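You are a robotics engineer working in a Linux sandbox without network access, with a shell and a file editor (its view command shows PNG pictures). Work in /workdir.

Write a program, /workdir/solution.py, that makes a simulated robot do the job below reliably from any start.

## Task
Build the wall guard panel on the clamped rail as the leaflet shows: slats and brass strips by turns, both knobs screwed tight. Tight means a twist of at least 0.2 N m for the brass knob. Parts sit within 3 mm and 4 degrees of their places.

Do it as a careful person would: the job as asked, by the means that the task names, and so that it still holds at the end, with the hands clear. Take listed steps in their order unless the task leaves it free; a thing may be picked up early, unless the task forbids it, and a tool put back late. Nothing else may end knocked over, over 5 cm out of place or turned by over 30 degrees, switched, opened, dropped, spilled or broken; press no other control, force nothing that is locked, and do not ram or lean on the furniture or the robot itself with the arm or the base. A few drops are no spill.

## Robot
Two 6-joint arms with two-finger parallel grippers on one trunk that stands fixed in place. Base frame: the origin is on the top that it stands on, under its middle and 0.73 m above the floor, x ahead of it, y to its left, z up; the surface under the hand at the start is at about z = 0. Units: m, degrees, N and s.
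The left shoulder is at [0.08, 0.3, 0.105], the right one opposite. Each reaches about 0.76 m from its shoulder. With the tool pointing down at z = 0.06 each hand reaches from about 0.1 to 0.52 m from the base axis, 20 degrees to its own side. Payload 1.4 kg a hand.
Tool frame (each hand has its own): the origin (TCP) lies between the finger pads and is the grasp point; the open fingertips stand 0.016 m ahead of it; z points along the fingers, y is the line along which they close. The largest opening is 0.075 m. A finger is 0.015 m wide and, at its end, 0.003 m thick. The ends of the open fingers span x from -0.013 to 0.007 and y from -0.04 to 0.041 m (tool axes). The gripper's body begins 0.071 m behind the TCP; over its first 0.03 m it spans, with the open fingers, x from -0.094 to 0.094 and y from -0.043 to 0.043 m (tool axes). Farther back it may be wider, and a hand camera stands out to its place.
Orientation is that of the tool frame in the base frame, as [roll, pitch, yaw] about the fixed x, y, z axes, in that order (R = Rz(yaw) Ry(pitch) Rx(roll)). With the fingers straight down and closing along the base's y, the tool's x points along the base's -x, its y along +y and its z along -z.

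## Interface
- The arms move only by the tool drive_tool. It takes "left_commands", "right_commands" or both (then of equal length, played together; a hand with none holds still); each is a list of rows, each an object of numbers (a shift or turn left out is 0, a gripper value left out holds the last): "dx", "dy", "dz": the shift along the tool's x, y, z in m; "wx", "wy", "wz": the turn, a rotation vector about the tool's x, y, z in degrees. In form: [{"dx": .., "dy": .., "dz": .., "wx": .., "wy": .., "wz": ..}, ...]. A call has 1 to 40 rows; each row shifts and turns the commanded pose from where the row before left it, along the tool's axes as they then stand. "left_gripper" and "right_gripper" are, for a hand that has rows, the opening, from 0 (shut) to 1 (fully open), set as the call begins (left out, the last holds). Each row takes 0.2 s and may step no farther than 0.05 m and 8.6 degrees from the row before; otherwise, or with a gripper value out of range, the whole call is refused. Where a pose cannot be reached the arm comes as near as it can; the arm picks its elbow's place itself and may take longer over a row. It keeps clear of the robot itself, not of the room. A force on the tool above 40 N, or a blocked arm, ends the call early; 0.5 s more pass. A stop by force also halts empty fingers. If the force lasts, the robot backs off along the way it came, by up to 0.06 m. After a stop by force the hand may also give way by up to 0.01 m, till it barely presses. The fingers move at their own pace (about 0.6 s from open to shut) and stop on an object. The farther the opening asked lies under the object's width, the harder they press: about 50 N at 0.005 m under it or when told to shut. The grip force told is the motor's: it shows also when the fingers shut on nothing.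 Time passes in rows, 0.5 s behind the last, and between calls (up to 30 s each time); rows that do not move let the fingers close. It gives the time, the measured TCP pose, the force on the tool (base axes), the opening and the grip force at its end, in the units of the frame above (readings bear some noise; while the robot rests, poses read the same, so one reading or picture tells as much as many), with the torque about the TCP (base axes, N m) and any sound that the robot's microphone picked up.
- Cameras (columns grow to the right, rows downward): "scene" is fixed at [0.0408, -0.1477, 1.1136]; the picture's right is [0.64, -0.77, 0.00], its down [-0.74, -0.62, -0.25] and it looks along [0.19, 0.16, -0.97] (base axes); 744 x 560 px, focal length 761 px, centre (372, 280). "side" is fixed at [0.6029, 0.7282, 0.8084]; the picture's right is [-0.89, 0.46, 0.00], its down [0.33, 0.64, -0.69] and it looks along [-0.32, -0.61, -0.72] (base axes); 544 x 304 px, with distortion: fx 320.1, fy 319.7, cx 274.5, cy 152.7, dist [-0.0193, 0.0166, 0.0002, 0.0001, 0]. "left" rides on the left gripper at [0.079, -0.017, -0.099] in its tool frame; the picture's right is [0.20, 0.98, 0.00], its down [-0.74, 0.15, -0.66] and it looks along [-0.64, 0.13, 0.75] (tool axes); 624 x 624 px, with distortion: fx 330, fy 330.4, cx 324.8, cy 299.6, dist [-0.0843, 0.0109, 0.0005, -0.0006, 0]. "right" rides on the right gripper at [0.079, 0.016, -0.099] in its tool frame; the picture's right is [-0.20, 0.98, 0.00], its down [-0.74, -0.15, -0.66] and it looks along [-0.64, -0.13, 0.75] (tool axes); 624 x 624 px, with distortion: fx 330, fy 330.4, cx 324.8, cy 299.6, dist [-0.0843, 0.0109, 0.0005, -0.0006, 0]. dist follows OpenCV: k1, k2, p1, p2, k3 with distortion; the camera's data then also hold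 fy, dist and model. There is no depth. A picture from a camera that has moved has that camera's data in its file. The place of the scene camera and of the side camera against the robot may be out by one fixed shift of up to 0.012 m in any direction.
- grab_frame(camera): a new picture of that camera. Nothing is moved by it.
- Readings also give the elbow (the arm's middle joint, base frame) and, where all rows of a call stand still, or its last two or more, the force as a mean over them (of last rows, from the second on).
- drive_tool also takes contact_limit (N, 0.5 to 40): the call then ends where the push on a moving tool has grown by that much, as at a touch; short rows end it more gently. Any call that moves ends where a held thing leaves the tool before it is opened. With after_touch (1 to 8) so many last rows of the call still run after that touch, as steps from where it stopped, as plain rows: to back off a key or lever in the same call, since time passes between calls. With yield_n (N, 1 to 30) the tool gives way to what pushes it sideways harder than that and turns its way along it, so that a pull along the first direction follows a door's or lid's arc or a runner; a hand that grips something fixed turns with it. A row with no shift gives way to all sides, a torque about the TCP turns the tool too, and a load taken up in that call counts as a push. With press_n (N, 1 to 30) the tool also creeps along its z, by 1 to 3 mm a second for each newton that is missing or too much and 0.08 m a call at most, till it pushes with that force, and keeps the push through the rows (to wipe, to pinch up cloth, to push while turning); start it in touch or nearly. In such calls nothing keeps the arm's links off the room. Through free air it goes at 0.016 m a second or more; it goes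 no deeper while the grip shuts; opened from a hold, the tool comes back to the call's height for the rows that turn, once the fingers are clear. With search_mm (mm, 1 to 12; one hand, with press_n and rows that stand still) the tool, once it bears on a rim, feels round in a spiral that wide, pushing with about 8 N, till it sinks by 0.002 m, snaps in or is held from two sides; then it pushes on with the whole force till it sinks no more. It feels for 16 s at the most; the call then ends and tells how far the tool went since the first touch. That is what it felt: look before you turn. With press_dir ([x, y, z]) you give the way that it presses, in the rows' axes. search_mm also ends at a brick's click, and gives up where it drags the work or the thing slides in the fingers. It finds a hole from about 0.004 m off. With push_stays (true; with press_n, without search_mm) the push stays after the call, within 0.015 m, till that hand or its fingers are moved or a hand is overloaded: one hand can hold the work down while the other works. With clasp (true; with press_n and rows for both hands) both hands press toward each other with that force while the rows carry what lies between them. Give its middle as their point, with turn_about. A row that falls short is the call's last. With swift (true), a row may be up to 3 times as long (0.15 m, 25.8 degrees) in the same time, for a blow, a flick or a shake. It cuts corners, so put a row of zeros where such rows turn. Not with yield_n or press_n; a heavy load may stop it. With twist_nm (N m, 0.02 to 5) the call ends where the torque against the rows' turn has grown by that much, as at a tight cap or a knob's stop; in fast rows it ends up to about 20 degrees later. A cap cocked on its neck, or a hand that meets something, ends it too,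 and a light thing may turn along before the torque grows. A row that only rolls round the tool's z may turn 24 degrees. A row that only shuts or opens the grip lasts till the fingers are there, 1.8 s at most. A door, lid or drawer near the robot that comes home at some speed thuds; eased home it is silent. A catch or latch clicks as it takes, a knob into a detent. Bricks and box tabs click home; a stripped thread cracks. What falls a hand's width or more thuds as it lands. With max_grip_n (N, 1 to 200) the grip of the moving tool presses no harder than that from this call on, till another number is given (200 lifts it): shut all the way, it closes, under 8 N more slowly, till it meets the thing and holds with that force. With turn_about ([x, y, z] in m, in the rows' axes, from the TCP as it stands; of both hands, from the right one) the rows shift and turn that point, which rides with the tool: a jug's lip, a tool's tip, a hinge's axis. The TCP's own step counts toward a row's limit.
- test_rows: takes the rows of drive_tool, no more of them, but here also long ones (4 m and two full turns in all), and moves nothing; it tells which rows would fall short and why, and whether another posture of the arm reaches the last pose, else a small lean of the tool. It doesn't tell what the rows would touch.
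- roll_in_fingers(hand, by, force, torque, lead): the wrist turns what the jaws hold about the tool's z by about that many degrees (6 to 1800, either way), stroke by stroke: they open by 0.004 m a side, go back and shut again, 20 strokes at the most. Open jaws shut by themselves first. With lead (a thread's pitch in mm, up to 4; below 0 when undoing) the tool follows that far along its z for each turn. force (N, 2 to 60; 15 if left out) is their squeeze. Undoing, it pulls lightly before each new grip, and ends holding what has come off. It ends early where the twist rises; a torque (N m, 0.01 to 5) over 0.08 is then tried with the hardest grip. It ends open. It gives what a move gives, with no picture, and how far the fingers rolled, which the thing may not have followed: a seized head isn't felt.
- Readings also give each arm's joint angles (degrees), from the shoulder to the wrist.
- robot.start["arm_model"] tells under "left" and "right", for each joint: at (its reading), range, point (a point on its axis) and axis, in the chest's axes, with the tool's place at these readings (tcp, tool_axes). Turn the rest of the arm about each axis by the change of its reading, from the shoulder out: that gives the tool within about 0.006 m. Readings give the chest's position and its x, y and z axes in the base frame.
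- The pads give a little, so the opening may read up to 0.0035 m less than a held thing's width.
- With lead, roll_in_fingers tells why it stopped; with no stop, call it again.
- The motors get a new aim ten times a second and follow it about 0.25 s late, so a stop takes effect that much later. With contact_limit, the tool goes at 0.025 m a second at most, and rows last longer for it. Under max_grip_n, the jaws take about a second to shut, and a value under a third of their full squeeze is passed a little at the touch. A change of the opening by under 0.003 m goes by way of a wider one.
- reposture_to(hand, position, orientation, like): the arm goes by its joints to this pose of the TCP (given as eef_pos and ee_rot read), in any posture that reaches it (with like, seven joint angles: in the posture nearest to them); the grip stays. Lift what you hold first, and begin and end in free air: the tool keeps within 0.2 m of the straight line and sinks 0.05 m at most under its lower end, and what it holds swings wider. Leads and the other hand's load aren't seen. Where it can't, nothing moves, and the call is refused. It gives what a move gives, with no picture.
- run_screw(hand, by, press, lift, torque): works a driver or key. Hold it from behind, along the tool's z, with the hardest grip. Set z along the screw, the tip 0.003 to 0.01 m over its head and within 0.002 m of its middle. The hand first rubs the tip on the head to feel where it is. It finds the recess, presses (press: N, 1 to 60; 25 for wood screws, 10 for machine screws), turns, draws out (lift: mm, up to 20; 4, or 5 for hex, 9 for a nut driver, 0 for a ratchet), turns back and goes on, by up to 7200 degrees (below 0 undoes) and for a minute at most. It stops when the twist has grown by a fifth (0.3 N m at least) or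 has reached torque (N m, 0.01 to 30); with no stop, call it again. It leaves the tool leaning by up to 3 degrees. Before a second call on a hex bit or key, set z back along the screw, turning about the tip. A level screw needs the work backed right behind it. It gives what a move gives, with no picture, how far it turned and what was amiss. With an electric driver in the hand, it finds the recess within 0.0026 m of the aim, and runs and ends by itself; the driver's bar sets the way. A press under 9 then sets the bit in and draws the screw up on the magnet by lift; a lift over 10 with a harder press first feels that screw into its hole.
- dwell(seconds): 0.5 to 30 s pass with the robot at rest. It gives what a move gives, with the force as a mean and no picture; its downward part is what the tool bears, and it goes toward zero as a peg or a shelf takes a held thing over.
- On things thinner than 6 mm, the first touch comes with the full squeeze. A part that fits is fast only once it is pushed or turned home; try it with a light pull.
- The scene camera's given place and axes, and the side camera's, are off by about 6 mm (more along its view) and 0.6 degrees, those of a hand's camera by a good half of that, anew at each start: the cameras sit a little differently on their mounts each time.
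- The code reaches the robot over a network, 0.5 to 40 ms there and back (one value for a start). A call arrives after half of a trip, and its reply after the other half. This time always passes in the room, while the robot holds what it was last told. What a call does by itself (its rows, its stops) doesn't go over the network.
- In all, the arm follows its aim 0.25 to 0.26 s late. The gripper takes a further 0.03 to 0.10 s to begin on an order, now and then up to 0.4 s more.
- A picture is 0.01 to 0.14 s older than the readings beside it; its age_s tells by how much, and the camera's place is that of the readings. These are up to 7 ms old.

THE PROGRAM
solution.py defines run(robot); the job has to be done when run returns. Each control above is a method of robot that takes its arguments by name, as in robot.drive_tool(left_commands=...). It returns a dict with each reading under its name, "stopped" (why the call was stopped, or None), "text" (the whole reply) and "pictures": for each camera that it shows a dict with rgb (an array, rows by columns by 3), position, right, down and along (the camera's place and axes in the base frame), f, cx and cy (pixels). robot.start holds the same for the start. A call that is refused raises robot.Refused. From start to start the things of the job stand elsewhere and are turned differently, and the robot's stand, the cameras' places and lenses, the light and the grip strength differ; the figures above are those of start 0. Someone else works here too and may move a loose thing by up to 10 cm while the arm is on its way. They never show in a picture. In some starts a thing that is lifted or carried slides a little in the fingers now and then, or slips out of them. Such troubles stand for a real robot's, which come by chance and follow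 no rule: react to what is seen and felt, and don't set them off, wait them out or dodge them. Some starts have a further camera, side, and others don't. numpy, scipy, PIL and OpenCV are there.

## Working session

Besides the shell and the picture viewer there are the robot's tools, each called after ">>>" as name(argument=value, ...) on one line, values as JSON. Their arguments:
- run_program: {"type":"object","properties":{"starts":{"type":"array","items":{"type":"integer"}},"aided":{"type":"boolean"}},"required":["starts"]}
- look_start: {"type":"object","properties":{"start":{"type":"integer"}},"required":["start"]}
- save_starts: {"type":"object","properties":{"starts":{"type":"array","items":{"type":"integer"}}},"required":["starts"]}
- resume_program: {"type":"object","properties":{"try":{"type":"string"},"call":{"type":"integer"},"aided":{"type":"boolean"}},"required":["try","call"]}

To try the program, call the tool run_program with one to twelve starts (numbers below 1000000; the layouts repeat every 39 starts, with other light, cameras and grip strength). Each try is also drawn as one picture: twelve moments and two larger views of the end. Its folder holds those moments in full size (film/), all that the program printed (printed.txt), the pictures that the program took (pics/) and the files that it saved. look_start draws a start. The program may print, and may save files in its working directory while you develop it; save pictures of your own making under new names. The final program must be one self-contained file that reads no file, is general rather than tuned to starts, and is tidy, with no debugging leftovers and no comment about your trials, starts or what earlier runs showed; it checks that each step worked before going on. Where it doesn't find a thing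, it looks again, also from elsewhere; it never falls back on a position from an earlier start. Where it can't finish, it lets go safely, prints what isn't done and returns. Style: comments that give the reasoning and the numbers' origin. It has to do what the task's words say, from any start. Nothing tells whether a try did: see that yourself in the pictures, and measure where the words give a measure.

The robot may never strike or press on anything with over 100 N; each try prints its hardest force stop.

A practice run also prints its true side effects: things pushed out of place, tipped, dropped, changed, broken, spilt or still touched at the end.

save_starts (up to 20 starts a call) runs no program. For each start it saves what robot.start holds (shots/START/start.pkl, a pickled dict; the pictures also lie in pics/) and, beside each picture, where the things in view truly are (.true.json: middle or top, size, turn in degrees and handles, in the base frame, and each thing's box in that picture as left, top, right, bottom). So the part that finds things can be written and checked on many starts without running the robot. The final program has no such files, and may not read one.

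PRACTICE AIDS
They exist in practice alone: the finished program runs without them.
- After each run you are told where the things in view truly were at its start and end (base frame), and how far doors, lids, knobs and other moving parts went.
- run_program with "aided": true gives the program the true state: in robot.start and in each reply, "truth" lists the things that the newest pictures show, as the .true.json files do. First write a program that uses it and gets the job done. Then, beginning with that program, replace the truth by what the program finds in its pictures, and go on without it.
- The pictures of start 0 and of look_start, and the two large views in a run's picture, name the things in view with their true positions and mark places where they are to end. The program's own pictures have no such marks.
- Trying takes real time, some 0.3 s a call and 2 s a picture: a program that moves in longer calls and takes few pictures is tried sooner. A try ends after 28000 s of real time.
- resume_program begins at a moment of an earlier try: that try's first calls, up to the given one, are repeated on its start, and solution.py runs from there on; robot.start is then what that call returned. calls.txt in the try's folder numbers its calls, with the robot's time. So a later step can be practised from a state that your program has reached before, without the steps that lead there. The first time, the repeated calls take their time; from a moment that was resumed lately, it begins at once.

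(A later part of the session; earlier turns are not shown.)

```bash
cd /workdir && cat src/55_plan.py src/60_bench.py
```

```text
# ------------------------------------------------------------------------------ grasps and routes

ROD, ROD_TOP, FOOT, STILE_TOP, RAIL_TOP = 0.128, 0.2035, 0.023, 0.175, 0.193
GROOVE = 0.115                          # from the rail's middle to the bottom of a groove
PAD = grid(np.linspace(-9, 7, 5), [0], np.linspace(-9, 15, 9)) * MM      # points on a pad, in the tool's frame
NARROWEST = 1.2 * MM                    # gaps for the fingers; the arms hit their aim to about 0.7 mm
HALF_TURNS = [np.eye(4)] + [spin(axis, np.pi) for axis in 'xyz']


class Grasps:
    """All ways to take a kind of part across two of its faces: the tool's poses in the part's frame, the
    width between the pads, and a cost that grows as the hold gets weaker."""

    def __init__(self, kind, along, depths, weight):
        long = 2 if kind is KNOB else kind.half.argmax()
        axis, sides = np.eye(3)[long], np.delete(np.eye(3), long, 0)
        angle, lean, place, depth = grid(np.arange(0, 360, 15 if kind is KNOB else 90) * DEG,
                                         np.arange(0, 360, 5) * DEG, np.array(along) * MM, np.array(depths) * MM).T
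        y = np.c_[np.cos(angle), np.sin(angle)] @ sides
        z = np.cos(lean)[:, None] * np.cross(axis, y) + np.sin(lean)[:, None] * axis
        # Depth is how far the fingertips, 16 mm ahead of the grasp point, pass the part's axis.
        self.poses = pose(np.stack([np.cross(y, z), y, z], -1), np.outer(place, axis)) @ shift(MM, 0, depth - 0.016)
        self.directions = np.arange(len(y)) // (len(along) * len(depths))
        self.widths = np.full(len(y), 2 * kind.half[0]) if kind is KNOB else 2 * np.abs(y) @ kind.half
        pads = apply(self.poses, PAD)
        if kind is KNOB:                # the pads touch it along a line, below its dome
            touching = 3 * ((norm(pads[..., :2]) < 3 * MM) & (np.abs(pads[..., 2] + 3 * MM) < 7 * MM)).mean(1)
        else:
            touching = (np.abs(pads) < kind.half).all(-1).mean(1)
        self.costs = 3 * (1 - np.minimum(touching, 0.7)) + weight * np.abs(place) + np.where(touching < 0.18, np.inf, 0)


# The farther from its middle a part is held, the more its weight twists it in the fingers; brass is heavy.
GRASPS = {STILE: Grasps(STILE, range(-60, 61, 15), (8, 12, 16), 12),
          SLAT: Grasps(SLAT, range(-80, 81, 8), (1, 3, 5, 7), 12),
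          STRIP: Grasps(STRIP, range(-72, 73, 6), (-1.5, 0, 1.5, 3.5, 6), 40),
          RAIL: Grasps(RAIL, range(-70, 71, 10), (3, 5, 7), 20),
          KNOB: Grasps(KNOB, (-6, -4, -2, 0), (3, 6), 0)}


class Route:
    """How a part is put down: its poses from the first, in free air, to the last, where it rests. Marks are the
    points of it that have to hit a hole, and gates the numbers of the poses at which one after the other is in.
    It may be let go at any of the last few (slack) poses."""

    def __init__(self, poses, marks=((0, 0, 0),), gates=(), slack=1, builds=True):
        self.poses, self.marks = np.array(poses), np.array(marks, float)
        self.gates, self.slack, self.builds = gates, slack, builds

    def miss(self, T, number):
        """How far each mark of a part at T is from where that pose of the route puts it."""
        return apply(T, self.marks) - apply(self.poses[number], self.marks)

    def guides(self, T):
        """Whether a part at T is past the last gate, so that it can only go straight up or down."""
        return bool(self.builds and norm(self.miss(T, -1)[:, :2]).max() < 5 * MM and norm(offset(T, self.poses[-1])[:3]) < 15 * DEG
                    and self.miss(T, self.gates[-1])[:, 2].max() < 6 * MM)

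    def seats(self, T):
        """Whether it is in its place, with some room to the 3 mm and 4 degrees that are asked for."""
        change = offset(T, self.poses[-1])
        return norm(change[3:]) < 2.8 * MM and norm(change[:3]) < 4 * DEG and self.miss(T, -1)[:, 2].max() < 2.5 * MM


def stile_routes(jig, side):
    """Straight down the rod, the groove facing inward; a stile is the same either way up."""
    over_rod = jig.T @ shift(0, side * ROD) @ spin('z', -side * np.pi / 2) @ shift(3 * MM, 0, STILE.half[2])
    heights = np.r_[ROD_TOP + 8 * MM, np.linspace(ROD_TOP - 12 * MM, FOOT, 5)]
    return [Route(over_rod @ shift(z=heights) @ flip, apply(flip, np.array([[-3 * MM, 0, -STILE.half[2]]])), [1])
            for flip in HALF_TURNS[:2]]


# Where the hand cannot go all the way down, a bar slides the rest. It would take 78 mm of slant to leave a groove.
SLIDES = np.array([48, 40, 32, 24, 18, 13, 9, 6, 3, 0]) * MM


def bar_routes(jig, kind, height, side):
    """A bar is only 2 mm shorter than the grooves are apart. So one end goes in first, with the bar 4.5 mm short
    of that groove's bottom; it is then pushed up to the bottom, which gives the other end all of the play."""
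    def end_at(short, z, slope):
        return (jig.T @ shift(0, side * (GROOVE - short), z) @ spin('z', side * np.pi / 2) @ spin('y', slope)
                @ shift(-kind.half[0], 0, kind.half[2]))

    inside = max(STILE_TOP - 8 * MM, height + 8 * MM)       # in the flare, with room for a finger below the bar
    entry = [end_at(4.5 * MM, STILE_TOP + 5 * MM, 3 * DEG), end_at(4.5 * MM, inside, 3 * DEG),
             end_at(-0.5 * MM, inside, 3 * DEG), end_at(0, inside, 0)]
    lifts = np.r_[np.linspace(inside - height, SLIDES[0], 3)[:-1], SLIDES].clip(0, inside - height)
    poses = np.array(entry + [end_at(MM, height + lift, 0) for lift in lifts])
    ends = np.array([[1, 0, -1], [-1, 0, -1]]) * kind.half
    return [Route(poses @ flip, apply(flip, ends), [3], len(SLIDES)) for flip in HALF_TURNS]


def rail_routes(jig, side):
    """One hole after the other: the first rod then holds its end while the second hole is lined up."""
    def hole_at(z, slope):
        return (jig.T @ shift(0, side * ROD, z) @ spin('z', side * np.pi / 2) @ spin('y', slope)
                @ shift(-ROD, 0, RAIL.half[2]))

    poses = np.array([hole_at(ROD_TOP + 6 * MM, 3 * DEG), hole_at(ROD_TOP - 8 * MM, 3 * DEG),
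                      hole_at(ROD_TOP - 9 * MM, 0), hole_at(STILE_TOP, 0)])
    holes = np.array([[ROD, 0, -RAIL.half[2]], [-ROD, 0, -RAIL.half[2]]])
    return [Route(poses @ flip, apply(flip, holes), [1, 2]) for flip in HALF_TURNS]


class KnobRoute(Route):
    """Onto the rod's tip, and through a first clockwise stroke in which the thread takes."""

    def __init__(self, on_tip):
        poses = on_tip @ shift(z=np.array([6, 0, 0, 0]) * MM) @ spin('z', np.array([0, 0, -45, -90]) * DEG)
        super().__init__(poses, [[0, 0, -KNOB.half[2]]], [1])

    def guides(self, T):
        """Whether the knob is on the rod, however far it is turned."""
        miss = self.miss(T, -1)[0]
        return norm(miss[:2]) < 3 * MM and -0.015 < miss[2] < 3 * MM and T[2, 2] > np.cos(10 * DEG)

    seats = guides


def knob_routes(jig, side):
    return [KnobRoute(jig.T @ shift(0, side * ROD, ROD_TOP + KNOB.half[2]) @ spin('z', turn)) for turn in np.arange(0, 360, 15) * DEG]


def pick_poses(T):
    """The tool on its way in, at the part, and lifted."""
    return np.stack([T @ shift(z=-0.045), T @ shift(z=-0.02), T, shift(z=0.02) @ T, shift(z=0.045) @ T], -3)


class Plan:
    """One arm takes one part with one grasp along one route, and lets go at the route's pose number last."""

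    def __init__(self, cost, arm, part, index, spare, route, last):
        self.cost, self.arm, self.part, self.index, self.route, self.last = cost, arm, part, index, route, last
        self.grasp, self.width = GRASPS[part.kind].poses[index], GRASPS[part.kind].widths[index]
        self.opening = self.width + 2 * spare

    def postures(self):
        return self.arm.solve(np.r_[pick_poses(self.part.T @ self.grasp), self.route.poses[:self.last + 1] @ self.grasp])


def batches(values, size=100):
    return [values[first:first + size] for first in range(0, len(values), size)]


def squeeze(gap):
    """Cost of a narrow gap."""
    return np.where(gap > NARROWEST, 2 * np.maximum(1 - gap / (5 * MM), 0) ** 2 + 0.5 * np.maximum(1 - gap / 0.015, 0), np.inf)


class Planner:
    """What it costs one arm to handle one kind of part. Grasps are given by their numbers. Costs that come
    from the joints are quick to work out, those from the gaps around the arm are slow."""

    SPARES = np.array([8, 4]) * MM      # how far each open finger stands off the part

    def __init__(self, space, kind):
        self.space, self.arm, self.kind, self.grasps = space, space.arm, kind, GRASPS[kind]
        self.firm = np.nonzero(np.isfinite(self.grasps.costs))[0]
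        self.corners = np.r_[HAND_BALLS[[0, 4, 5, 9]], self.arm.hand(np.eye(4), 0)[-1:]]
        self.on_table = self.firm[self.above_table(rests(kind)[:, None] @ self.grasps.poses[self.firm]).any(0)]

    def strain(self, tools):
        """Cost of passing these poses near a joint's end, where little is left for corrections."""
        room = leeway(self.arm.solve(tools)).min(-1)
        return np.where(room > 2.5 * DEG, 2 * np.maximum(1 - room / (12 * DEG), 0) ** 2, np.inf)

    def above_table(self, tools):
        """Whether the hand comes from above or from the side, and keeps off the table."""
        outer = np.r_[self.corners + [0, 0, 0, 3 * MM], FINGER_BALLS[FINGER_BALLS[:, 2] > 0] * [1, 0, 1, 1]]
        heights = tools[..., 2, :3] @ outer[:, :3].T + tools[..., 2, 3:] - outer[:, 3]
        return (tools[..., 2, 2] < 0.1) & (heights > NARROWEST).all(-1)

    def pick_strain(self, T, some):
        """Strain of taking the part from T, or of setting it down there."""
        tools = T @ self.grasps.poses[some]
        possible = self.above_table(tools)
        possible[possible] = leeway(self.arm.solve(tools[possible])) > 0
        costs = np.full(possible.shape, np.inf)
        costs[possible] = self.strain(pick_poses(tools[possible]))
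        return costs

    def pick_squeeze(self, T, some):
        """Cost of the gaps there, for each of the spares."""
        q, widths = self.arm.solve(pick_poses(T @ self.grasps.poses[some])), self.grasps.widths[some, None]
        return np.stack([0.7 * k + squeeze(self.space.clearance(q, widths + 2 * spare).min(1))
                         for k, spare in enumerate(self.SPARES)], 1)

    def route_strain(self, routes, some):
        """Strain along each of the routes (rows), as far as the hand has to go."""
        costs = np.full((len(routes), len(some)), np.inf)
        loose = [body for body in self.space.bodies if body.kind in KIT and not body.built]
        for row, route in zip(costs, routes):
            if gaps_around(carry(route.poses, ball_chain(self.kind)), loose).min() > 0:
                near = np.nonzero(leeway(self.arm.solve(route.poses[0] @ self.grasps.poses[some])) > 0)[0]
                tools = route.poses[:len(route.poses) - route.slack + 1] @ self.grasps.poses[some[near], None]
                clear = gaps_around(carry(tools, self.corners), self.space.bodies).min((1, 2), initial=1) > 4 * MM
                row[near[clear]] = self.strain(tools[clear])
        return costs

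    def route_squeeze(self, routes, some):
        """Cost of the gaps and of the part's slide, for each place to let go at; one route for each grasp."""
        poses = np.array([route.poses for route in routes])
        q = self.arm.solve(poses @ self.grasps.poses[some, None])
        gaps = np.where(leeway(q) > 2.5 * DEG, self.space.clearance(np.nan_to_num(q), self.grasps.widths[some, None] + 3 * MM), 0)
        slides = poses[..., 2, 3] - poses[:, -1:, 2, 3]
        return (squeeze(np.minimum.accumulate(gaps, 1)) + 100 * slides)[:, -routes[0].slack:]

    def plan(self, part, routes, bound):
        """The cheapest plan to bring the part along one of the routes, if one is below the bound."""
        taking = self.grasps.costs[self.firm] + self.pick_strain(part.T, self.firm)
        usable, best = self.firm[taking < bound], None
        quick = taking[taking < bound] + self.route_strain(routes, usable)
        order = np.argsort(quick, None)[:3000]
        picking = np.full((len(usable), len(self.SPARES)), np.nan)
        # From the cheapest on, until the rest cannot win.
        for first in range(0, len(order), 50):
            numbers, some = np.unravel_index(order[first:first + 50], quick.shape)
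            if quick[numbers[0], some[0]] >= bound:
                break
            new = np.unique(some[np.isnan(picking[some, 0])])
            picking[new] = self.pick_squeeze(part.T, usable[new])
            costs = quick[numbers, some] + picking[some].min(1)
            costs, some, numbers = (a[costs < bound] for a in (costs, some, numbers))
            if len(costs):
                totals = costs[:, None] + self.route_squeeze([routes[k] for k in numbers], usable[some])
                if totals.min() < bound:
                    bound, (i, j) = totals.min(), np.unravel_index(totals.argmin(), totals.shape)
                    route = routes[numbers[i]]
                    best = Plan(bound, self.arm, part, usable[some[i]], self.SPARES[picking[some[i]].argmin()],
                                route, len(route.poses) - route.slack + j)
        return best

    def assort(self, some, costs):
        """(self, grasps, costs) for a few hundred of the usable grasps: the best from each direction in turn."""
        some, costs = some[np.isfinite(costs)], costs[np.isfinite(costs)]
        direction = self.grasps.directions[some]
        order = np.lexsort([costs + RANDOM.exponential(0.3, len(some)), direction])
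        rank = np.arange(len(order)) - np.searchsorted(direction[order], direction[order])
        chosen = order[np.argsort(rank, kind='stable')[:400]]
        return self, some[chosen], costs[chosen]

    def takers(self, T):
        """Grasps that take the part from T and can set it down on the table."""
        some = self.on_table
        costs = self.grasps.costs[some] + self.pick_strain(T, some)
        for few in batches(np.nonzero(np.isfinite(costs))[0]):
            costs[few] += self.pick_squeeze(T, some[few]).min(1)
        return self.assort(some, costs)

    def placers(self, routes):
        """Grasps that can take the part from the table, and bring it along one of the routes."""
        some = self.on_table
        costs = self.grasps.costs[some] + self.route_strain(routes, some)
        numbers, costs = costs.argmin(0), costs.min(0)
        for few in batches(np.nonzero(np.isfinite(costs))[0]):
            costs[few] += self.route_squeeze([routes[k] for k in numbers[few]], some[few]).min(1)
        return self.assort(some, costs)

    def holders(self):
        """Grasps that can take the part from the table."""
        return self.assort(self.on_table, self.grasps.costs[self.on_table])


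def rests(kind):
    """The ways in which the kind can rest on the table."""
    turns = {STILE: HALF_TURNS[:2] + list(spin('y', 90 * DEG) @ spin('z', np.arange(4) * 90 * DEG)),
             RAIL: HALF_TURNS[:2], KNOB: HALF_TURNS[:1]}.get(kind) or spin('x', np.arange(4) * 90 * DEG)
    return np.array([shift(z=-apply(turn, kind.box_corners[0])[:, 2].min()) @ turn for turn in turns])


def free_places(space, kind, jig):
    """Poses in which the part can rest on the bare table, well apart from everything."""
    x, y, turn = RANDOM.uniform([0.1, jig.T[1, 3] - 0.42, 0], [jig.T[0, 3] + 0.1, jig.T[1, 3] + 0.42, 2 * np.pi], (40000, 3)).T
    poses = shift(x, y) @ spin('z', turn) @ RANDOM.choice(rests(kind), len(x))
    others = [body for body in space.bodies if body.kind is not TABLE]
    gaps = gaps_around(carry(poses, ball_chain(kind)), others + FEET, TRUNK_BALLS).min(1)
    return poses[gaps > 0.012][:1500]


def staging_plan(part, jig, takers, placers, bound):
    """The cheapest plan to set the part down at a place from which it can be taken better. Takers and placers
    are, for either leg, (planner, grasps, costs) of each arm; the plan's cost is that of both legs."""
    places = free_places(placers[0][0].space, part.kind, jig)
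    legs = [[(planner, some, costs + np.concatenate([planner.pick_strain(few[:, None], some) for few in batches(places)]))
             for planner, some, costs in leg] for leg in (takers, placers)]
    quick, best = sum(np.min([costs.min(1, initial=np.inf) for _, _, costs in leg], 0) for leg in legs), None
    for k in np.argsort(quick)[:150]:
        if quick[k] >= bound:
            break
        winners = []
        for leg in legs:
            options = [(np.inf, None, None)]
            for planner, some, costs in leg:
                top = np.argsort(costs[k])[:min(12, np.isfinite(costs[k]).sum())]
                options += zip(costs[k, top] + planner.pick_squeeze(places[k], some[top]).min(1), [planner] * 12, some[top])
            winners.append(min(options, key=lambda option: option[0]))
        (first, planner, index), (second, _, _) = winners
        if first + second < bound:
            bound, spare = first + second, planner.SPARES[planner.pick_squeeze(part.T, [index]).argmin()]
            best = Plan(bound, planner.arm, part, index, spare, Route(shift(z=[0.04, 0.005, 0]) @ places[k], builds=False), 2)
    return best


# ------------------------------------------------------------------------- looking and travelling

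# Postures (degrees, for the left arm) that keep the whole arm above the tallest thing on the bench, even
# with 9 degrees of error in the wrist. The survey turns every joint widely, as the calibration needs.
LIFTED, PARKED = (0, 18, 58, 80, 0, 0), (0, -45, 100, 80, 0, 0)
SURVEY = [(-21, -41, 101, 81, 11, -19), (-15, -45, 109, 80, 23, -79), (10, -30, 83, 78, 1, -105),
          (8, -18, 71, 79, -8, -95), (-4, 29, 58, 78, 51, -89), (-48, 10, 65, 81, 11, -94),
          (-43, -10, 89, 70, -39, -90), (-6, -14, 110, 14, 56, 110), (-47, -5, 84, 81, -22, 93),
          (-41, -11, 104, 82, -56, 107), (-24, -33, 115, 74, -52, 63)]


def sightlines(eyes, points):
    """What a look from each eye tells about each point: the inverse covariance of its position. Across
    the line of sight it is good to about 0.4 mm and a pixel, along it not at all."""
    lines = points - eyes[..., None, :]
    error = 0.4 * MM + norm(lines) / 330
    return (np.eye(3) - unit(lines)[..., None] * unit(lines)[..., None, :]) / error[..., None, None] ** 2


class Bench:
    """The robot and what it knows of the things before it."""

    def __init__(self, robot):
        self.robot = robot
        self.arms = [Arm(robot, name) for name in ('left', 'right')]
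        self.fixed = [Camera(name, picture) for name, picture in robot.start['pictures'].items()
                      if name not in ('left', 'right')]
        self.jig, self.furniture, self.parts = None, [], []

    def other(self, arm):
        return self.arms[arm is self.arms[0]]

    def visible(self):
        return [self.jig] + self.parts

    def loose(self, kind=None):
        return [part for part in self.parts if kind in (None, part.kind) and not part.built]

    def missing(self):
        """How many parts of which kinds have no known place."""
        counts = {kind: count - sum(part.kind is kind for part in self.parts) for kind, count in KIT.items()}
        return {kind: count for kind, count in counts.items() if count > 0}

    def obstacles(self, but=None):
        return [body for body in self.visible() + self.furniture if body is not but]

    def space(self, arm, but=None):
        other = self.other(arm)
        held = [] if other.load is None else [carry(other.tool() @ other.hold, ball_chain(other.load.kind))]
        return Space(arm, self.obstacles(but or arm.load), np.concatenate([bulky(other.balls())] + held))

    def picture(self, camera):
        picture = self.robot.grab_frame(camera=camera.name)['pictures'][camera.name]
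        for arm in self.arms:
            if arm.camera is camera:
                arm.locate(camera_pose(picture) @ inv(camera.seat))
        view = View(camera, picture)
        view.postures = [(arm.q, arm.opening) for arm in self.arms]
        self.mask(view)
        return view

    def mask(self, view):
        view.hide(np.concatenate([MAST_BALLS] + [arm.balls(*posture)[SEEN_BY_ITSELF if arm.camera is view.camera else slice(None)]
                                                 for arm, posture in zip(self.arms, view.postures)]))

    def survey(self):
        """Pictures of the whole bench from all cameras. The arms begin and end parked."""
        views = [self.picture(camera) for camera in self.fixed]
        for arm in self.arms:
            for posture in map(arm.mirror, SURVEY + [PARKED]):
                if self.jig is None:
                    arm.follow([posture], 0.25)
                elif self.space(arm).clearance(posture, arm.opening) > 0.01:
                    with suppress(NoWay):
                        self.travel(arm, posture)
                views.append(self.picture(arm.camera))
        return views

    def begin(self):
        """Finds the rail, the errors of arms and cameras, and the parts."""
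        for arm in self.arms:
            arm.follow([arm.mirror(LIFTED), arm.mirror(PARKED)], 0.2)
        views = self.survey()
        self.jig = jig = find_jig(views[:len(self.fixed)])
        for camera in self.fixed + [arm.camera for arm in self.arms]:
            aim_roughly([view for view in views if view.camera is camera], jig)
        for reaches in ((10, 6), (5, 3)):
            align(views, {jig: spread([1e-5, 1e-5, 3 * DEG], [0.02, 0.02, 1e-5])}, [jig], reaches)
            learn(views)
            for view in views:
                self.mask(view)
        self.furnish()
        self.search(views)
        # With the parts as further landmarks, the calibration gets its final form.
        for reaches in ((5, 3), (3,)):
            left_over = align(views, {part: part.doubt(2 * MM, 2 * MM) for part in self.parts}, self.visible(), reaches, [jig])
            learn(views, left_over if len(reaches) == 1 else None)

    def furnish(self):
        """The leaflet leans back from a line 115 mm behind the rail."""
        T = self.jig.T
        self.furniture = [Body(TABLE, T), Body(ROOM, T), Body(LEAFLET, T @ shift(0.115) @ spin('y', 35 * DEG))]

    def placed(self, views):
        """The views, aligned with all that is known."""
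        if views:
            align(views, {}, self.visible(), (5, 3), self.visible())
        return views

    def look_again(self, hints=()):
        """Surveys the bench anew, and searches for the parts that are no longer where they were."""
        for arm in self.arms:
            self.park(arm)
        views = self.placed(self.survey())
        gone = [part for part in self.loose() if not settle(views, part, self.visible(), [part.T])]
        note('again', *[(part.kind.name, part.detail) for part in gone], '|', *[part.detail for part in self.loose()])
        self.parts = [part for part in self.parts if part not in gone]
        self.search(views, list(hints) + gone)

    def search(self, views, hints=()):
        """Looks for the missing parts, first at the hinted places. While that leaves some, it takes more pictures."""
        for looks_left in (2, 1, 0):
            for hint in hints:
                part = Body(hint.kind, hint.T)
                if part.kind in self.missing() and settle(views, part, self.visible() + [part], [part.T]):
                    self.parts.append(part)
            found, doubtful = find_parts(views, self.jig, self.visible(), self.missing()) if self.missing() else ([], [])
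            self.parts += found
            note('found', len(self.parts), *[(p.kind.name, (p.T[:3, 3] * 1000).round().tolist(), p.all, p.detail) for p in found], len(doubtful))
            if not self.missing() or not looks_left:
                return
            spots = apply(self.jig.T, RANDOM.uniform([-0.3, -0.42, 0.01], [0.12, 0.42, 0.01], (12, 3)))
            for body in doubtful + [hint for hint in hints if hint.kind in self.missing()]:
                spots = np.r_[spots, apply(body.T, body.kind.corners)]
            views += self.placed(self.look_closer(spots))

    def look_closer(self, spots):
        """Some pictures of these spots from new directions. The hands stay above any part that is not known."""
        views = []
        for arm in self.arms:
            known = np.eye(3) / 0.01 ** 2
            for _ in range(3):
                try:
                    self.go_to_any(arm, self.vantages(arm, spots, known, floor=0.17))
                except NoWay:
                    break
                views.append(view := self.picture(arm.camera))
                known = known + sightlines(view.T[:3, 3], spots) * view.shows(apply(inv(view.T), spots))[1][:, None, None]
            self.park(arm)
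        return views

    def park(self, arm):
        self.go_to_any(arm, [arm.mirror(PARKED)] * 2)

    def travel(self, arm, goal):
        """Takes the arm, with its load, around all things to this posture."""
        carried = np.zeros((0, 4)) if arm.load is None else carry(arm.hold, ball_chain(arm.load.kind))
        way = self.space(arm).way(goal, arm.opening, carried)
        if way is None:
            raise NoWay(f'the {arm.name} arm finds no free way')
        for posture in way:
            arm.follow([posture], 0.22 if arm.load is None else 0.15)
        if arm.load is not None:
            arm.load.T = arm.tool() @ arm.hold

    def vantages(self, arm, points, known, busy=np.zeros((0, 4)), screens=np.zeros((0, 4)), floor=0.0):
        """Postures from which the arm's camera adds most to what is known (inverse covariances) of these points,
        the best first. The arm keeps off the busy balls and its fingertips above the floor; the screens are
        balls that hide things."""
        view = arm.camera.blank_view(arm.hand(np.eye(4), arm.opening)[:-10])
        seat = arm.camera.true_seat(arm.camera.errors)
        q = random_postures(12000)
        q = np.r_[[arm.q], np.clip(arm.q + RANDOM.normal(0, 12 * DEG, (500, 6)), q.min(0), q.max(0)), q]
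        eyes = arm.tool(q) @ seat
        seen = apply(inv(eyes), points)
        shown = view.shows(seen)[1] & (norm(seen) > 0.09) & (norm(seen[..., :2]) < 0.8 * seen[..., 2])
        useful = shown.any(1) & (eyes[:, 2, 3] > floor + 0.08) & (arm.tool(q)[:, 2, 3] > floor + 0.03)
        q, eyes, shown = q[useful], eyes[useful, :3, 3], shown[useful]

        def worth():
            gain = np.linalg.slogdet(known + sightlines(eyes, points) * shown[..., None, None])[1] - np.linalg.slogdet(known)[1]
            return np.sqrt(np.maximum(gain, 0)).mean(1) * (1 - 0.03 * norm(q - arm.q))

        best = np.argsort(-worth())[:400]
        space = self.space(arm)
        best = best[Space(arm, space.bodies, np.r_[space.balls, busy]).clearance(q[best], arm.opening) > 0.02][:120]
        q, eyes, shown = q[best], eyes[best], shown[best]
        lines = eyes[:, None] - points
        steps = np.linspace(0.025, norm(lines), 25)[..., None]
        rays = np.concatenate([points + steps * unit(lines), np.full_like(steps, 2 * MM)], -1)
        shown &= gaps_around(rays, self.obstacles(self.other(arm).load), screens).min(0) > 0
        return q[np.argsort(-worth())]

    def go_to_any(self, arm, postures):
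        """Travels to the first of the postures that there is a way to."""
        for posture in postures[:4]:
            with suppress(NoWay):
                if np.abs(posture - arm.q).max() > 0.5 * DEG:
                    self.travel(arm, posture)
                return
        raise NoWay(f'the {arm.name} arm finds no free way')

    def measure(self, part, doubt, views):
        """Aligns the part with these pictures, searching more widely if at first they do not agree with it.
        Returns whether they show it; if not, its pose stays as it was."""
        bodies, start = self.visible(), part.T
        marks = [body for body in bodies if body is not part]
        for widely in (False, True):
            if widely:
                edges = [Edges(view, [part], bodies) for view in views]
                part.T = nudge(start, climb(lambda draws, blur: sum(e.likeness(nudge(start, draws) @ inv(start), blur) for e in edges),
                                            9 * doubt, np.geomspace(9, 2.5, 10), 400))
            align(views, {part: doubt}, bodies, (12, 7, 4, 3), marks)
            if agreement(views, part, bodies) > 0.66:
                return True
            note('wide', part.detail, offset(part.T, start), views)
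            part.T = start
        return False
```

```bash
cd /workdir && cat src/65_choose.py src/70_job.py; cat dev/x2.py dev/note.py dev/rec.py build.py
```

```text
# ------------------------------------------------------------------------------ choosing a move

class Tactics(Bench):
    """Decides which part goes where next, by which arm."""

    def planners(self, part, bodies=None):
        return [Planner(Space(arm, bodies or self.obstacles(part)), part.kind) for arm in self.arms]

    def pinned(self, part):
        """Whether another loose part lies on it."""
        middle = apply(part.T, ball_chain(part.kind)[:, :3])
        above = np.concatenate([middle + [0, 0, part.kind.half.min() + lift] for lift in (0.005, 0.015, 0.03)])
        return any(other.distance(above).min() < 0 for other in self.loose() if other is not part)

    def put_aside(self, part, bound=25.0):
        """A plan to set the part down where it is in nobody's way, even with the panel finished."""
        later = self.planners(part, self.obstacles(part) + [Body(PANEL, self.jig.T)])
        return staging_plan(part, self.jig, [planner.takers(part.T) for planner in self.planners(part)],
                            [planner.holders() for planner in later], bound)

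    def rescue(self):
        """A plan to move a part away that the growing panel would hem in, or None."""
        panel = Body(PANEL, self.jig.T)
        for part in self.loose():
            if part.kind is not STILE and panel.distance(apply(part.T, ball_chain(part.kind)[:, :3])).min() < 0.09:
                later = self.planners(part, [self.jig, panel] + self.furniture + [k for k in self.loose(KNOB) if k is not part])
                if min(planner.takers(part.T)[2].min(initial=np.inf) for planner in later) > 5.5 and not self.pinned(part):
                    if plan := self.put_aside(part):
                        return plan
        return None

    def choose(self, kind, routes):
        """The best next move towards putting a part of this kind in, on one of routes(arm), or None."""
        parts, best = [part for part in self.loose(kind) if not self.pinned(part)], None
        # One that hangs in its guides comes first, and can only go on as it is turned.
        for part in self.loose(kind):
            for planner in self.planners(part):
                if ways := [route for route in routes(planner.arm) if route.guides(part.T)]:
                    parts, best = [part], planner.plan(part, ways, best.cost if best else 25.0) or best
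        if best:
            return best
        for part in parts:
            for planner in self.planners(part):
                best = planner.plan(part, routes(planner.arm), best.cost if best else 14.0) or best
        # Handling a part twice has its own risks, so it has to save something.
        if best is None or best.cost > 9 and not best.part.staged:
            bound = best.cost - 1 if best else 25.0
            placers = [Planner(Space(arm, [body for body in self.obstacles() if body not in parts]), kind).placers(routes(arm))
                       for arm in self.arms]
            for part in parts:
                planners = self.planners(part)
                plan = staging_plan(part, self.jig, [planner.takers(part.T) for planner in planners],
                                    [(planner, *found[1:]) for planner, found in zip(planners, placers)], bound)
                best, bound = (plan, plan.cost) if plan else (best, bound)
        return best or self.clear_way(kind, routes)

    def clear_way(self, kind, routes):
        """A plan to put aside the loose part that is nearest to the wanted ones or to their place, or None."""
        needed = np.concatenate([apply(T, ball_chain(kind)[:, :3]) for T in
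                                 [part.T for part in self.loose(kind)] + [routes(self.arms[0])[0].poses[-1]]])
        others = [part for part in self.loose() if part.kind is not kind and not part.staged and not self.pinned(part)]
        for part in sorted(others, key=lambda part: part.distance(needed).min())[:4]:
            if plan := self.put_aside(part):
                return plan
        return None


# ------------------------------------------------------------------------------- handling a part

PAD_GIVE = 0.85 * MM        # what the opening reads less than the width of a gripped part


class Hands(Tactics):
    """Carries out a plan."""

    def post_observer(self, plan):
        """Puts the idle arm where it is out of the way and sees the part as it goes in."""
        arm, route = plan.arm, plan.route
        points = apply(route.poses[0], route.marks)
        hover = arm.solve(route.poses[0] @ plan.grasp)
        eye = (arm.tool(hover) @ arm.camera.seat)[:3, 3]
        known = np.diag(np.array([4, 4, 1.5]) ** -2.0) / MM ** 2 + 0.1 * sightlines(eye, points)
        busy = np.concatenate([bulky(arm.balls(plan.postures(), plan.opening))[:, ::2].reshape(-1, 4),
                               carry(np.r_[route.poses, [plan.part.T]], ball_chain(plan.part.kind)).reshape(-1, 4)])
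        observer = self.other(arm)
        self.go_to_any(observer, self.vantages(observer, points, known, busy, arm.balls(hover, plan.width)))

    def take(self, plan):
        """Checks from just above that the part is still there, and grips it. Returns whether it holds it."""
        arm, part = plan.arm, plan.part
        arm.grip(plan.opening)
        self.travel(arm, plan.postures()[0])
        before = part.T
        views = [self.picture(arm.camera)]
        seen = self.measure(part, spread([0.3 * DEG, 0.3 * DEG, 1.5 * DEG], [2 * MM, 2 * MM, 0.5 * MM]), views)
        note('take', plan, part.detail, offset(part.T, before), views)
        if not seen or norm(part.T[:3, 3] - before[:3, 3]) > 6 * MM:
            raise Setback(f'the {part.kind.name} is not where it was')
        learn(views)
        poses = pick_poses(part.T @ plan.grasp)
        arm.glide(poses[:2])
        arm.home_in(poses[2], MM, 1.5 * MM)
        arm.grip(0)
        note('grip', arm)
        arm.load, arm.hold, plan.origin = part, inv(arm.tool()) @ part.T, part.T
        width = arm.opening + PAD_GIVE
        if abs(width - plan.width) < (MM if part.kind is STRIP else 3 * MM):
            return True
        self.let_go(arm, max(width, plan.width))
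        if part.kind is not STRIP or abs(width + plan.width - 2 * STRIP.half[1:].sum()) > MM:
            raise Setback(f'the fingers do not find the {part.kind.name}')
        part.T = part.T @ spin('x', 90 * DEG)       # it lies on its other face
        return False

    def bring(self, arm, T):
        """Takes the load to the pose T by way of a roomier place; if need be, the other arm steps aside."""
        tool, carried = T @ inv(arm.hold), carry(arm.hold, ball_chain(arm.load.kind))
        ways = [arm.solve(np.r_[[start], between(start, tool)]) for start in
                shift([0, -0.025, -0.035, 0, 0], 0, [0.03, 0.025, 0, 0.012, 0]) @ tool]
        gaps = [(self.space(arm).clearance(way, arm.opening, carried), way[0]) for way in ways if leeway(way).min() > 0]
        goals = [goal for gap, goal in sorted(gaps, key=lambda pair: -pair[0][0]) if gap.min() > min(gap[-1] - MM, 3 * MM)]
        try:
            self.go_to_any(arm, goals)
        except NoWay:
            observer, post = self.other(arm), self.other(arm).q
            self.park(observer)
            self.go_to_any(arm, goals)
            self.travel(observer, post)
        arm.glide([tool])

    def measure_load(self, arm):
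        """Finds how the part sits in the fingers, from the hand's own camera and the others."""
        views = [self.picture(camera) for camera in (arm.camera, self.other(arm).camera, self.fixed[0])]
        part, tool = arm.load, arm.tool()
        part.T = before = tool @ arm.hold
        # Between the pads it can slide, and turn about the line of closing, far more than anything else.
        to_part = linalg.block_diag(tool[:3, :3], tool[:3, :3])
        to_part[3:, :3] = np.cross(tool[:3, :3].T, part.T[:3, 3] - tool[:3, 3]).T
        doubt = to_part @ spread(np.array([1, 4, 1]) * DEG, np.array([4, 1.5, 4]) * MM) @ to_part.T
        seen = self.measure(part, doubt, views)
        note('load', arm, part.detail, offset(part.T, before), views)
        if not seen:
            raise Setback(f'the {part.kind.name} is not seen in the fingers')
        arm.hold = inv(tool) @ part.T

    def line_up(self, arm, T, marks):
        """Measures and corrects until the marks of the held part are where the pose T puts them."""
        for _ in range(4):
            self.measure_load(arm)
            miss = apply(arm.load.T, marks) - apply(T, marks)
            arm.home_in(T @ inv(arm.hold), 0.6 * MM, 2.5 * MM, apply(arm.hold, marks))
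            note('lined', apply(arm.tool() @ arm.hold, marks) - apply(T, marks), 'from', miss)
            if norm(miss * [1, 1, 0.5]).max() < 3 * MM:
                return

    def enter(self, arm, route, aside):
        """Takes the part through the route's gates, aiming so far aside. The wrist is soft, so a mark that
        misses its hole just stays up on the rim. Returns whether all went in."""
        start, poses = 0, shift(*aside) @ route.poses
        for number, gate in enumerate(route.gates):
            self.line_up(arm, poses[start], route.marks[number:])
            for T in poses[start + 1:gate + 1]:
                note('entry', arm.glide([T @ inv(arm.hold)], 0.02, free=False), arm)
            self.measure_load(arm)
            miss = route.miss(arm.load.T, gate)[:None if gate == route.gates[-1] else 1]
            note('in', miss)
            if norm(miss[:, :2]).max() > 4.5 * MM or miss[:, 2].max() > 6 * MM:
                return False
            start = gate
        return True

    def lower(self, arm, plan):
        """Takes the part down its guides, in steps that grow while it follows. Where it hangs, it is lifted a
        little and tried a bit to one side, since the wrist is too soft to slide it under load. Returns
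        whether it is far enough down to be let go."""
        route = plan.route

        def height(number):
            return route.miss(arm.tool() @ arm.hold, number)[:, 2].max()

        if arm.load.kind is STILE:
            arm.grip(0, 7)      # held lightly, it can swivel in the fingers instead of wedging on the rod
        stride, stalls, lever = 0.012, 0, max(arm.load.kind.half[0], 0.04)
        while stalls < 7 and (left := height(plan.last)) > (7 if stalls else 3) * MM:
            aside = RANDOM.uniform(-2.5, 2.5, 6) * MM * [0, 0, 1 / lever, 1, 1, 0] * (stalls > 0)
            heights = [left + 2 * MM] * (stalls > 0) + [max(left - stride, -2 * MM)]
            lag = arm.glide(shift(z=heights) @ nudge(route.poses[plan.last], aside) @ inv(arm.hold), 0.04, free=False)
            note('down', lag, arm, height(plan.last) / MM + 0.04, stalls)
            follows = left - height(plan.last) > 0.3 * min(stride, left)
            stride, stalls = (min(1.6 * stride, 0.03), 0) if follows else (0.012, stalls + 1)
        return stalls < 7 or height(route.gates[-1]) < -4 * MM

    def insert(self, arm, plan):
        """Tries until the part goes in, each time a little more beside the aim, in case that is off."""
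        route = plan.route
        for attempt in range(7):
            if self.enter(arm, route, RANDOM.normal(0, 0.25 * MM * attempt, 2)) and self.lower(arm, plan):
                return
            arm.grip(0)
            arm.glide([route.poses[0] @ inv(arm.hold)], 0.03, free=False)
        raise Setback(f'the {arm.load.kind.name} does not go in')

    def start_thread(self, arm, route):
        """Sets the knob on the rod's tip, and turns it under a light push."""
        self.line_up(arm, route.poses[0], route.marks)
        poses = shift(z=-6 * MM) @ route.poses[1:] @ inv(arm.hold)
        note('tip', arm.glide(poses[:1], 0.02, free=False), arm)
        self.measure_load(arm)
        note('on', route.miss(arm.load.T, 1), arm.load.T[:2, 2] / DEG * MM)
        note('turn', arm.glide(poses[1:], 0.08, free=False), arm)
        self.measure_load(arm)
        note('on', route.miss(arm.load.T, 1), arm.load.T[:2, 2] / DEG * MM)

    def set_down(self, arm, T):
        arm.home_in(shift(z=5 * MM) @ T @ inv(arm.hold), 1.5 * MM, 3 * MM)
        note('set', arm.glide([T @ inv(arm.hold)], 0.02, free=False), arm)

    def let_go(self, arm, width):
        """Opens the fingers as far as there is room, and draws the hand away, straight back or straight up."""
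        tool, space = arm.tool(), self.space(arm)
        openings = width + np.array([10, 7, 3.5]) * MM
        arm.grip(openings[np.argmax(np.minimum(space.clearance(np.tile(arm.q, (3, 1)), openings), MM))])
        arm.load = None
        ends = [tool @ shift(z=-0.05), shift(z=max(0.04, 0.195 - tool[2, 3])) @ tool, shift(z=0.03) @ tool]
        ways = [arm.solve(between(tool, end)) for end in ends]
        gaps = [self.space(arm).clearance(way, arm.opening) if leeway(way).min() > 0 else -np.ones(1) for way in ways]
        arm.glide([ends[np.argmax([2 * gap.min() + gap[-1] for gap in gaps])]], 0.06)

    def release(self, plan):
        """Lets go, and looks whether the part is at the end of its route or has stayed higher up."""
        arm, part, route = plan.arm, plan.part, plan.route
        places = [route.poses[-1], arm.tool() @ arm.hold]
        part.T, part.staged = places[0], True
        self.let_go(arm, plan.width)
        views = [self.picture(camera) for camera in (arm.camera, self.other(arm).camera)]
        for part.T in places:
            seen = self.measure(part, part.doubt(2 * MM, 2 * MM), views)
            note('seat', arm, part.detail, offset(part.T, route.poses[-1]), views)
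            if seen:
                return
        raise Setback(f'the {part.kind.name} is not seen where it was put')

    def carry_out(self, plan):
        arm, part, route = plan.arm, plan.part, plan.route
        self.post_observer(plan)
        if not self.take(plan):
            return
        if route.guides(part.T):
            self.lower(arm, plan)
        else:
            arm.glide(pick_poses(arm.tool())[3:])
            self.bring(arm, route.poses[0])
            if isinstance(route, KnobRoute):
                self.start_thread(arm, route)
            elif route.builds:
                self.insert(arm, plan)
            else:
                self.measure_load(arm)
                self.set_down(arm, route.poses[-1])
        self.release(plan)

    def free_hand(self, plan):
        """After a setback: puts the part back where it came from, unless it is in its guides or has slipped out."""
        arm = plan.arm
        arm.grip(0)
        if arm.opening > plan.width / 2 and not plan.route.guides(arm.tool() @ arm.hold):
            with suppress(NoWay):
                arm.glide([shift(z=0.015) @ arm.tool()], 0.03, free=False)
            self.bring(arm, shift(z=0.045) @ plan.origin)
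            self.set_down(arm, plan.origin)
        plan.part.T = plan.origin
        self.let_go(arm, plan.width)


# ------------------------------------------------------------------------------------- screwing

class Screwing(Hands):
    """No hand can point straight down at the height of the knobs, so they are turned by a leaning hand that
    swings round the rod, stroke by stroke."""

    OPEN = 2 * KNOB.half[0] + 12 * MM

    def longest_stroke(self, knob, seat):
        """The arm, and its postures every 4 degrees along the longest clockwise stroke that it has room for."""
        options = []
        for arm in self.arms:
            for lean in np.array([30, 40, 50, 60]) * DEG:
                # The fingertips' lowest corners pass the rod by 3 mm, 3.5 mm above the rail.
                tools = (seat @ spin('z', np.arange(270, -270, -4) * DEG) @ shift(3 * MM, 0, 3.5 * MM)
                         @ spin('y', np.pi - lean) @ shift(-7 * MM, 0, -16 * MM))
                q = arm.solve(tools)
                free = (leeway(q) > 6 * DEG) & (leeway(arm.solve(shift(z=0.03) @ tools)) > 0)
                free[free] = Space(arm, self.obstacles(knob)).clearance(q[free], self.OPEN) > 0.5 * MM
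                runs, count = ndimage.label(free)
                options += [((runs == k).sum() * 4 * DEG - lean, arm, q[runs == k]) for k in range(1, count + 1)]
        return max(options, key=lambda option: option[0])[1:]

    def screw(self, knob):
        side = np.sign((inv(self.jig.T) @ knob.T)[1, 3])
        seat = self.jig.T @ shift(0, side * ROD, RAIL_TOP)
        arm, stroke = self.longest_stroke(knob, seat)
        note('screw', arm, len(stroke) * 4 - 4, str(stroke[[0, -1]] / DEG))
        observer, tools = self.other(arm), arm.tool(stroke)
        busy = bulky(arm.balls(np.r_[stroke[::3], arm.solve(shift(z=0.03) @ tools[::3])], self.OPEN))[:, ::2].reshape(-1, 4)
        self.go_to_any(observer, self.vantages(observer, knob.T[None, :3, 3], np.diag([1, 1, 0.05]) / MM ** 2, busy,
                                               arm.balls(stroke[0], self.OPEN)))
        arm.grip(self.OPEN)
        self.travel(arm, arm.solve(shift(z=0.03) @ tools[0]))
        arm.home_in(tools[0], MM, 1.5 * MM)

        def twist():
            return round(float(arm.torque[2] + np.cross(arm.tool()[:3, 3] - seat[:3, 3], arm.force)[2]), 2)

        try:
            high = 0
            for number in range(40):
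                if number % 4 == 0 or high:
                    views = [self.picture(camera) for camera in (arm.camera, observer.camera)]
                    self.measure(knob, spread(0.5 * DEG, [0.5 * MM, 0.5 * MM, 2 * MM]), views)
                    note('knob', knob.detail, knob.T[:3, 3] - seat[:3, 3] - [0, 0, KNOB.half[2]], views)
                if high > 1:
                    break
                arm.grip(0, 10)
                first = twist(), arm.opening
                arm.follow(stroke[1:], 0.2, False, 4 * MM)
                note('turn', number, str(first[0]), first[1], str(twist()), offset(arm.tool(), tools[-1]), arm)
                high += abs(twist()) > 0.2
                arm.grip(self.OPEN)
                idle = twist()
                arm.follow(stroke[-2::-1], 0.2, True, 4 * MM)
                note('back', str(idle), str(twist()), offset(arm.tool(), tools[0]))
            self.experiment(arm, stroke, twist)
        finally:
            self.let_go(arm, 2 * KNOB.half[0])


# -------------------------------------------------------------------------------------- the job

class Job(Screwing):
    """The steps of the leaflet."""

    plan = None

    def built(self, *kinds):
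        return [part for part in self.parts if part.built and part.kind in kinds]

    def next_step(self):
        """The kind of part that is due, and routes(arm), its ways in; None when the panel is finished."""
        def on_free_rods(kind, routes):
            taken = [np.sign((inv(self.jig.T) @ part.T)[1, 3]) for part in self.built(kind)]
            return kind, lambda arm: [route for side in (1, -1) if side not in taken for route in routes(self.jig, side)]

        bars = self.built(SLAT, STRIP)
        if len(self.built(STILE)) < KIT[STILE]:
            return on_free_rods(STILE, stile_routes)
        if len(bars) < KIT[SLAT] + KIT[STRIP]:
            kind, height = (SLAT, STRIP)[len(bars) % 2], FOOT + sum(2 * bar.kind.half[2] for bar in bars)
            return kind, lambda arm: bar_routes(self.jig, kind, height, arm.side)
        if not self.built(RAIL):
            return RAIL, lambda arm: rail_routes(self.jig, arm.side)
        if len(self.built(KNOB)) < KIT[KNOB]:
            return on_free_rods(KNOB, knob_routes)
        return None

    def advance(self, kind, routes):
        """Ticks the step off if its part is seen in its place; else makes the next move towards that."""
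        for part in self.loose(kind):
            if any(route.seats(part.T) for route in routes(self.arms[0])):
                if kind is KNOB:
                    self.screw(part)
                part.built = True
                if kind is STILE and self.missing():        # a stile that lay on its side may have hidden something
                    self.look_again()
                return
        if not self.loose(kind):
            raise Setback(f'no {kind.name} is found')
        self.plan = (None if self.built(SLAT) else self.rescue()) or self.choose(kind, routes)
        if self.plan is None:
            raise Setback(f'there is no way to put a {kind.name} in')
        self.carry_out(self.plan)

    def recover(self):
        """Gets back to empty hands and to knowing where everything is. A part that slipped may be in its place."""
        if self.plan and self.plan.arm.load:
            self.free_hand(self.plan)
        self.look_again([Body(self.plan.part.kind, self.plan.route.poses[-1])] if self.plan else [])
def drive_job(job,robot,stop=lambda step:False,limit=8,skip=False):
    upset=False; setbacks=0
    for _ in range(90):
        try:
            if upset: job.recover(); upset=False; snapshot(job)
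            step=job.next_step()
            if skip and step and step[0] is SLAT:
                if not job.built(RAIL): step=RAIL,lambda arm:rail_routes(job.jig,arm.side)
                elif not job.built(KNOB): step=KNOB,lambda arm:knob_routes(job.jig,1)+knob_routes(job.jig,-1)
                else: break
            if step is None or stop(step): break
            job.advance(*step); snapshot(job); robot.save()
        except Setback as e:
            print('SETBACK',robot.n,e); upset=True; setbacks+=1; robot.save()
            if setbacks>limit: break
def _experiment(self,arm,stroke,twist):
    arm.grip(0,20)
    for k in range(1,9):
        arm.follow(stroke[k:k+1],0.02,False); note('tight',k,str(twist()),offset(arm.tool(),arm.tool(stroke[k])),arm)
        if abs(twist())>.45: break
Screwing.experiment=_experiment
def run(robot):
    global JOB
    import sys,resource
    sys.stdout=_Tee()
    robot=Recorder(robot); start=int(os.getcwd().split('start')[-1].split('_')[0])
    try:
        if robot.now>0: job=restore(robot,RESUME)
        else:
            JOB=job=Job(robot); job.begin(); snapshot(job)
        drive_job(job,robot,lambda step:step[0] is KNOB and start not in SHORT,limit=2 if start in SHORT else 3,skip=start in SHORT)
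    except Setback as e: print('SETBACK',e)
    finally: robot.save(); print('END',robot.n,robot.now,robot.npic,round(_tm.process_time()),resource.getrusage(0).ru_maxrss//1000,'MB'); sys.stdout=sys.stdout.out
SHORT=(38,4)
RESUME='/workdir/runs/018_start19/snap130.pkl'
np.set_printoptions(precision=1,suppress=True,linewidth=220); cv2.setNumThreads(1)
JOB=None; _N=[0]
def _f(d): return np.r_[d[:3]/DEG,d[3:]/MM]
def _describe(p):
    T=p.part.T@p.grasp; U=p.route.poses[p.last]@p.grasp; L=2 if p.part.kind is KNOB else p.part.kind.half.argmax(); c=apply(p.grasp,np.array([[-MM,0,.012]]))[0]
    return f"{p.part.kind.name} {((p.part.T[:3,3]-JOB.jig.T[:3,3])/MM).round()} {p.arm.name[0]}{p.cost:.1f}(t{np.arccos(-T[2,2])/DEG:.0f}/{np.arccos(-U[2,2])/DEG:.0f} u{abs(c[L])/MM:.0f} w{p.width/MM:.0f} fall{(p.route.poses[p.last]-p.route.poses[-1])[2,3]/MM:.0f})"
def note(tag,*a):
    if JOB is None: return
    o=[]; r=JOB.robot
    for x in a:
        if isinstance(x,Plan): o.append(_describe(x))
        elif isinstance(x,Arm): o.append(f"{x.name[0]} w{x.opening/MM:.1f} g{x.reply[x.name+'_grasp_force']:.0f} F{x.force} T{(100*x.torque).round().astype(int)}")
        elif isinstance(x,list) and x and isinstance(x[0],View):
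            ims=[]
            for v in x:
                im=(255*(v.rgb[...,::-1]/255.)**0.7).astype('u1').copy(); B=JOB.visible(); e=Edges(v,B,B); pl,w=e.candidates(3); ok=(w*np.exp(-.5*pl**2)).max(1,initial=0)>.1
                for p,k in zip(e.pixels.round().astype(int),ok): im[p[1],p[0]]=(0,255,0) if k else (255,0,255)
                ims.append(cv2.copyMakeBorder(im[:624,:800],0,624-min(624,len(im)),0,0,0)); o.append(f"{v.camera.name[0]}{norm(offset(v.T,v.expected)[3:])/MM:.1f}")
            cv2.imwrite(f'n{r.n:04d}_{tag}.jpg',np.hstack(ims),[cv2.IMWRITE_JPEG_QUALITY,92])
        elif isinstance(x,np.ndarray): o.append(str(_f(x) if x.shape==(6,) else (x/MM).ravel()))
        elif isinstance(x,float): o.append(f'{x:.2f}' if abs(x)>.03 else f'{x/MM:.1f}mm')
        else: o.append(str(x))
    print(f'{r.n:4d} {r.now:4.0f}s {tag:5s}',' '.join(o),flush=True)
def snapshot(job):
    """dev only: the job's knowledge, so that resume_program can go on from this call"""
    S=dict(jig=job.jig.T,parts=[(p.kind.name,p.T,p.built,p.staged) for p in job.parts],cams={c.name:(c.errors,c.doubt) for c in job.fixed+[a.camera for a in job.arms]},
        arms=[(a.aim,a.droop,a.drag,a.camera.seat) for a in job.arms],start=job.robot.first,n=job.robot.n)
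    _pk.dump(S,open(f'snap{job.robot.n}.pkl','wb')); print('SNAP',job.robot.n)
def restore(robot,path):
    global JOB
    S=_pk.load(open(path,'rb')); now=robot.start; robot.start=robot.first=S['start']; robot.n=S['n']
    JOB=job=Job(robot); K={k.name:k for k in KIT}
    job.jig=Body(JIG,S['jig']); job.furnish()
    for n,T,b,st in S['parts']: p=Body(K[n],T); p.built,p.staged=b,st; job.parts.append(p)
    for c in job.fixed+[a.camera for a in job.arms]: c.errors,c.doubt=S['cams'][c.name]
    for a,(aim,droop,drag,seat) in zip(job.arms,S['arms']): a.aim,a.droop,a.drag,a.camera.seat=aim,droop,drag,seat; a.read(robot.dwell(seconds=.5))
    return job
class _Tee:
    """dev only: everything goes to notes.txt, only lines in capitals or of the program itself to the reply"""
    def __init__(s):
        import sys
        s.out=sys.stdout; s.f=open('notes.txt','w'); s.buf=''
    def write(s,t):
        s.f.write(t); s.f.flush(); s.buf+=t
        while '\n' in s.buf:
            l,s.buf=s.buf.split('\n',1)
            if not (l[:4].strip().isdigit() or l.startswith('SNAP') or 'SOUND' in l): s.out.write(l[:200]+'\n')
    def flush(s): s.out.flush()
import pickle as _pk, time as _tm
class Recorder:
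    """dev only: logs every call (without the pixels)"""
    def __init__(s,robot):
        s._r=robot; s.start=s.first=robot.start; s.Refused=robot.Refused; s.log=[]; s.n=0; s.now=robot.start.get('time',0); s.npic=0
        s.log.append(('start',{},s.strip(robot.start)))
    def strip(s,r): return {k:({c:{a:b for a,b in p.items() if a!='rgb'} for c,p in v.items()} if k=='pictures' else v) for k,v in r.items()}
    def __getattr__(s,name):
        f=getattr(s._r,name)
        def call(**kw):
            r=f(**kw); s.n+=1; s.now=r.get('time',s.now); s.npic+=len(r.get('pictures',{}))
            s.log.append((name,kw,s.strip(r)))
            for k in r:
                if 'reach' in k: print('   !',k,r[k])
            if r['stopped']: print('   STOP',s.n,r['stopped'])
            for l in r['text'].split('\n'):
                if 'sound' in l or 'heard' in l: print('   SOUND',s.n,l)
            return r
        return call
    def save(s): _pk.dump(s.log,open('log.pkl','wb'))
"""python build.py [devmodule]: joins src/*.py into solution.py; with a dev module the dev run() is appended."""
import glob,sys
s=''.join(open(f).read() for f in sorted(glob.glob('/workdir/src/*.py')))
open('/workdir/dev/sol.py','w').write(s)
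if len(sys.argv)>1:
    if sys.argv[1]=='-': sys.exit()
    s="import os; os.environ['OMP_NUM_THREADS']=os.environ['OPENBLAS_NUM_THREADS']='1'\n"+s+'\n\n'+''.join(open(f'/workdir/dev/{m}.py').read() for m in sys.argv[1:])
open('/workdir/solution.py','w').write(s)
```

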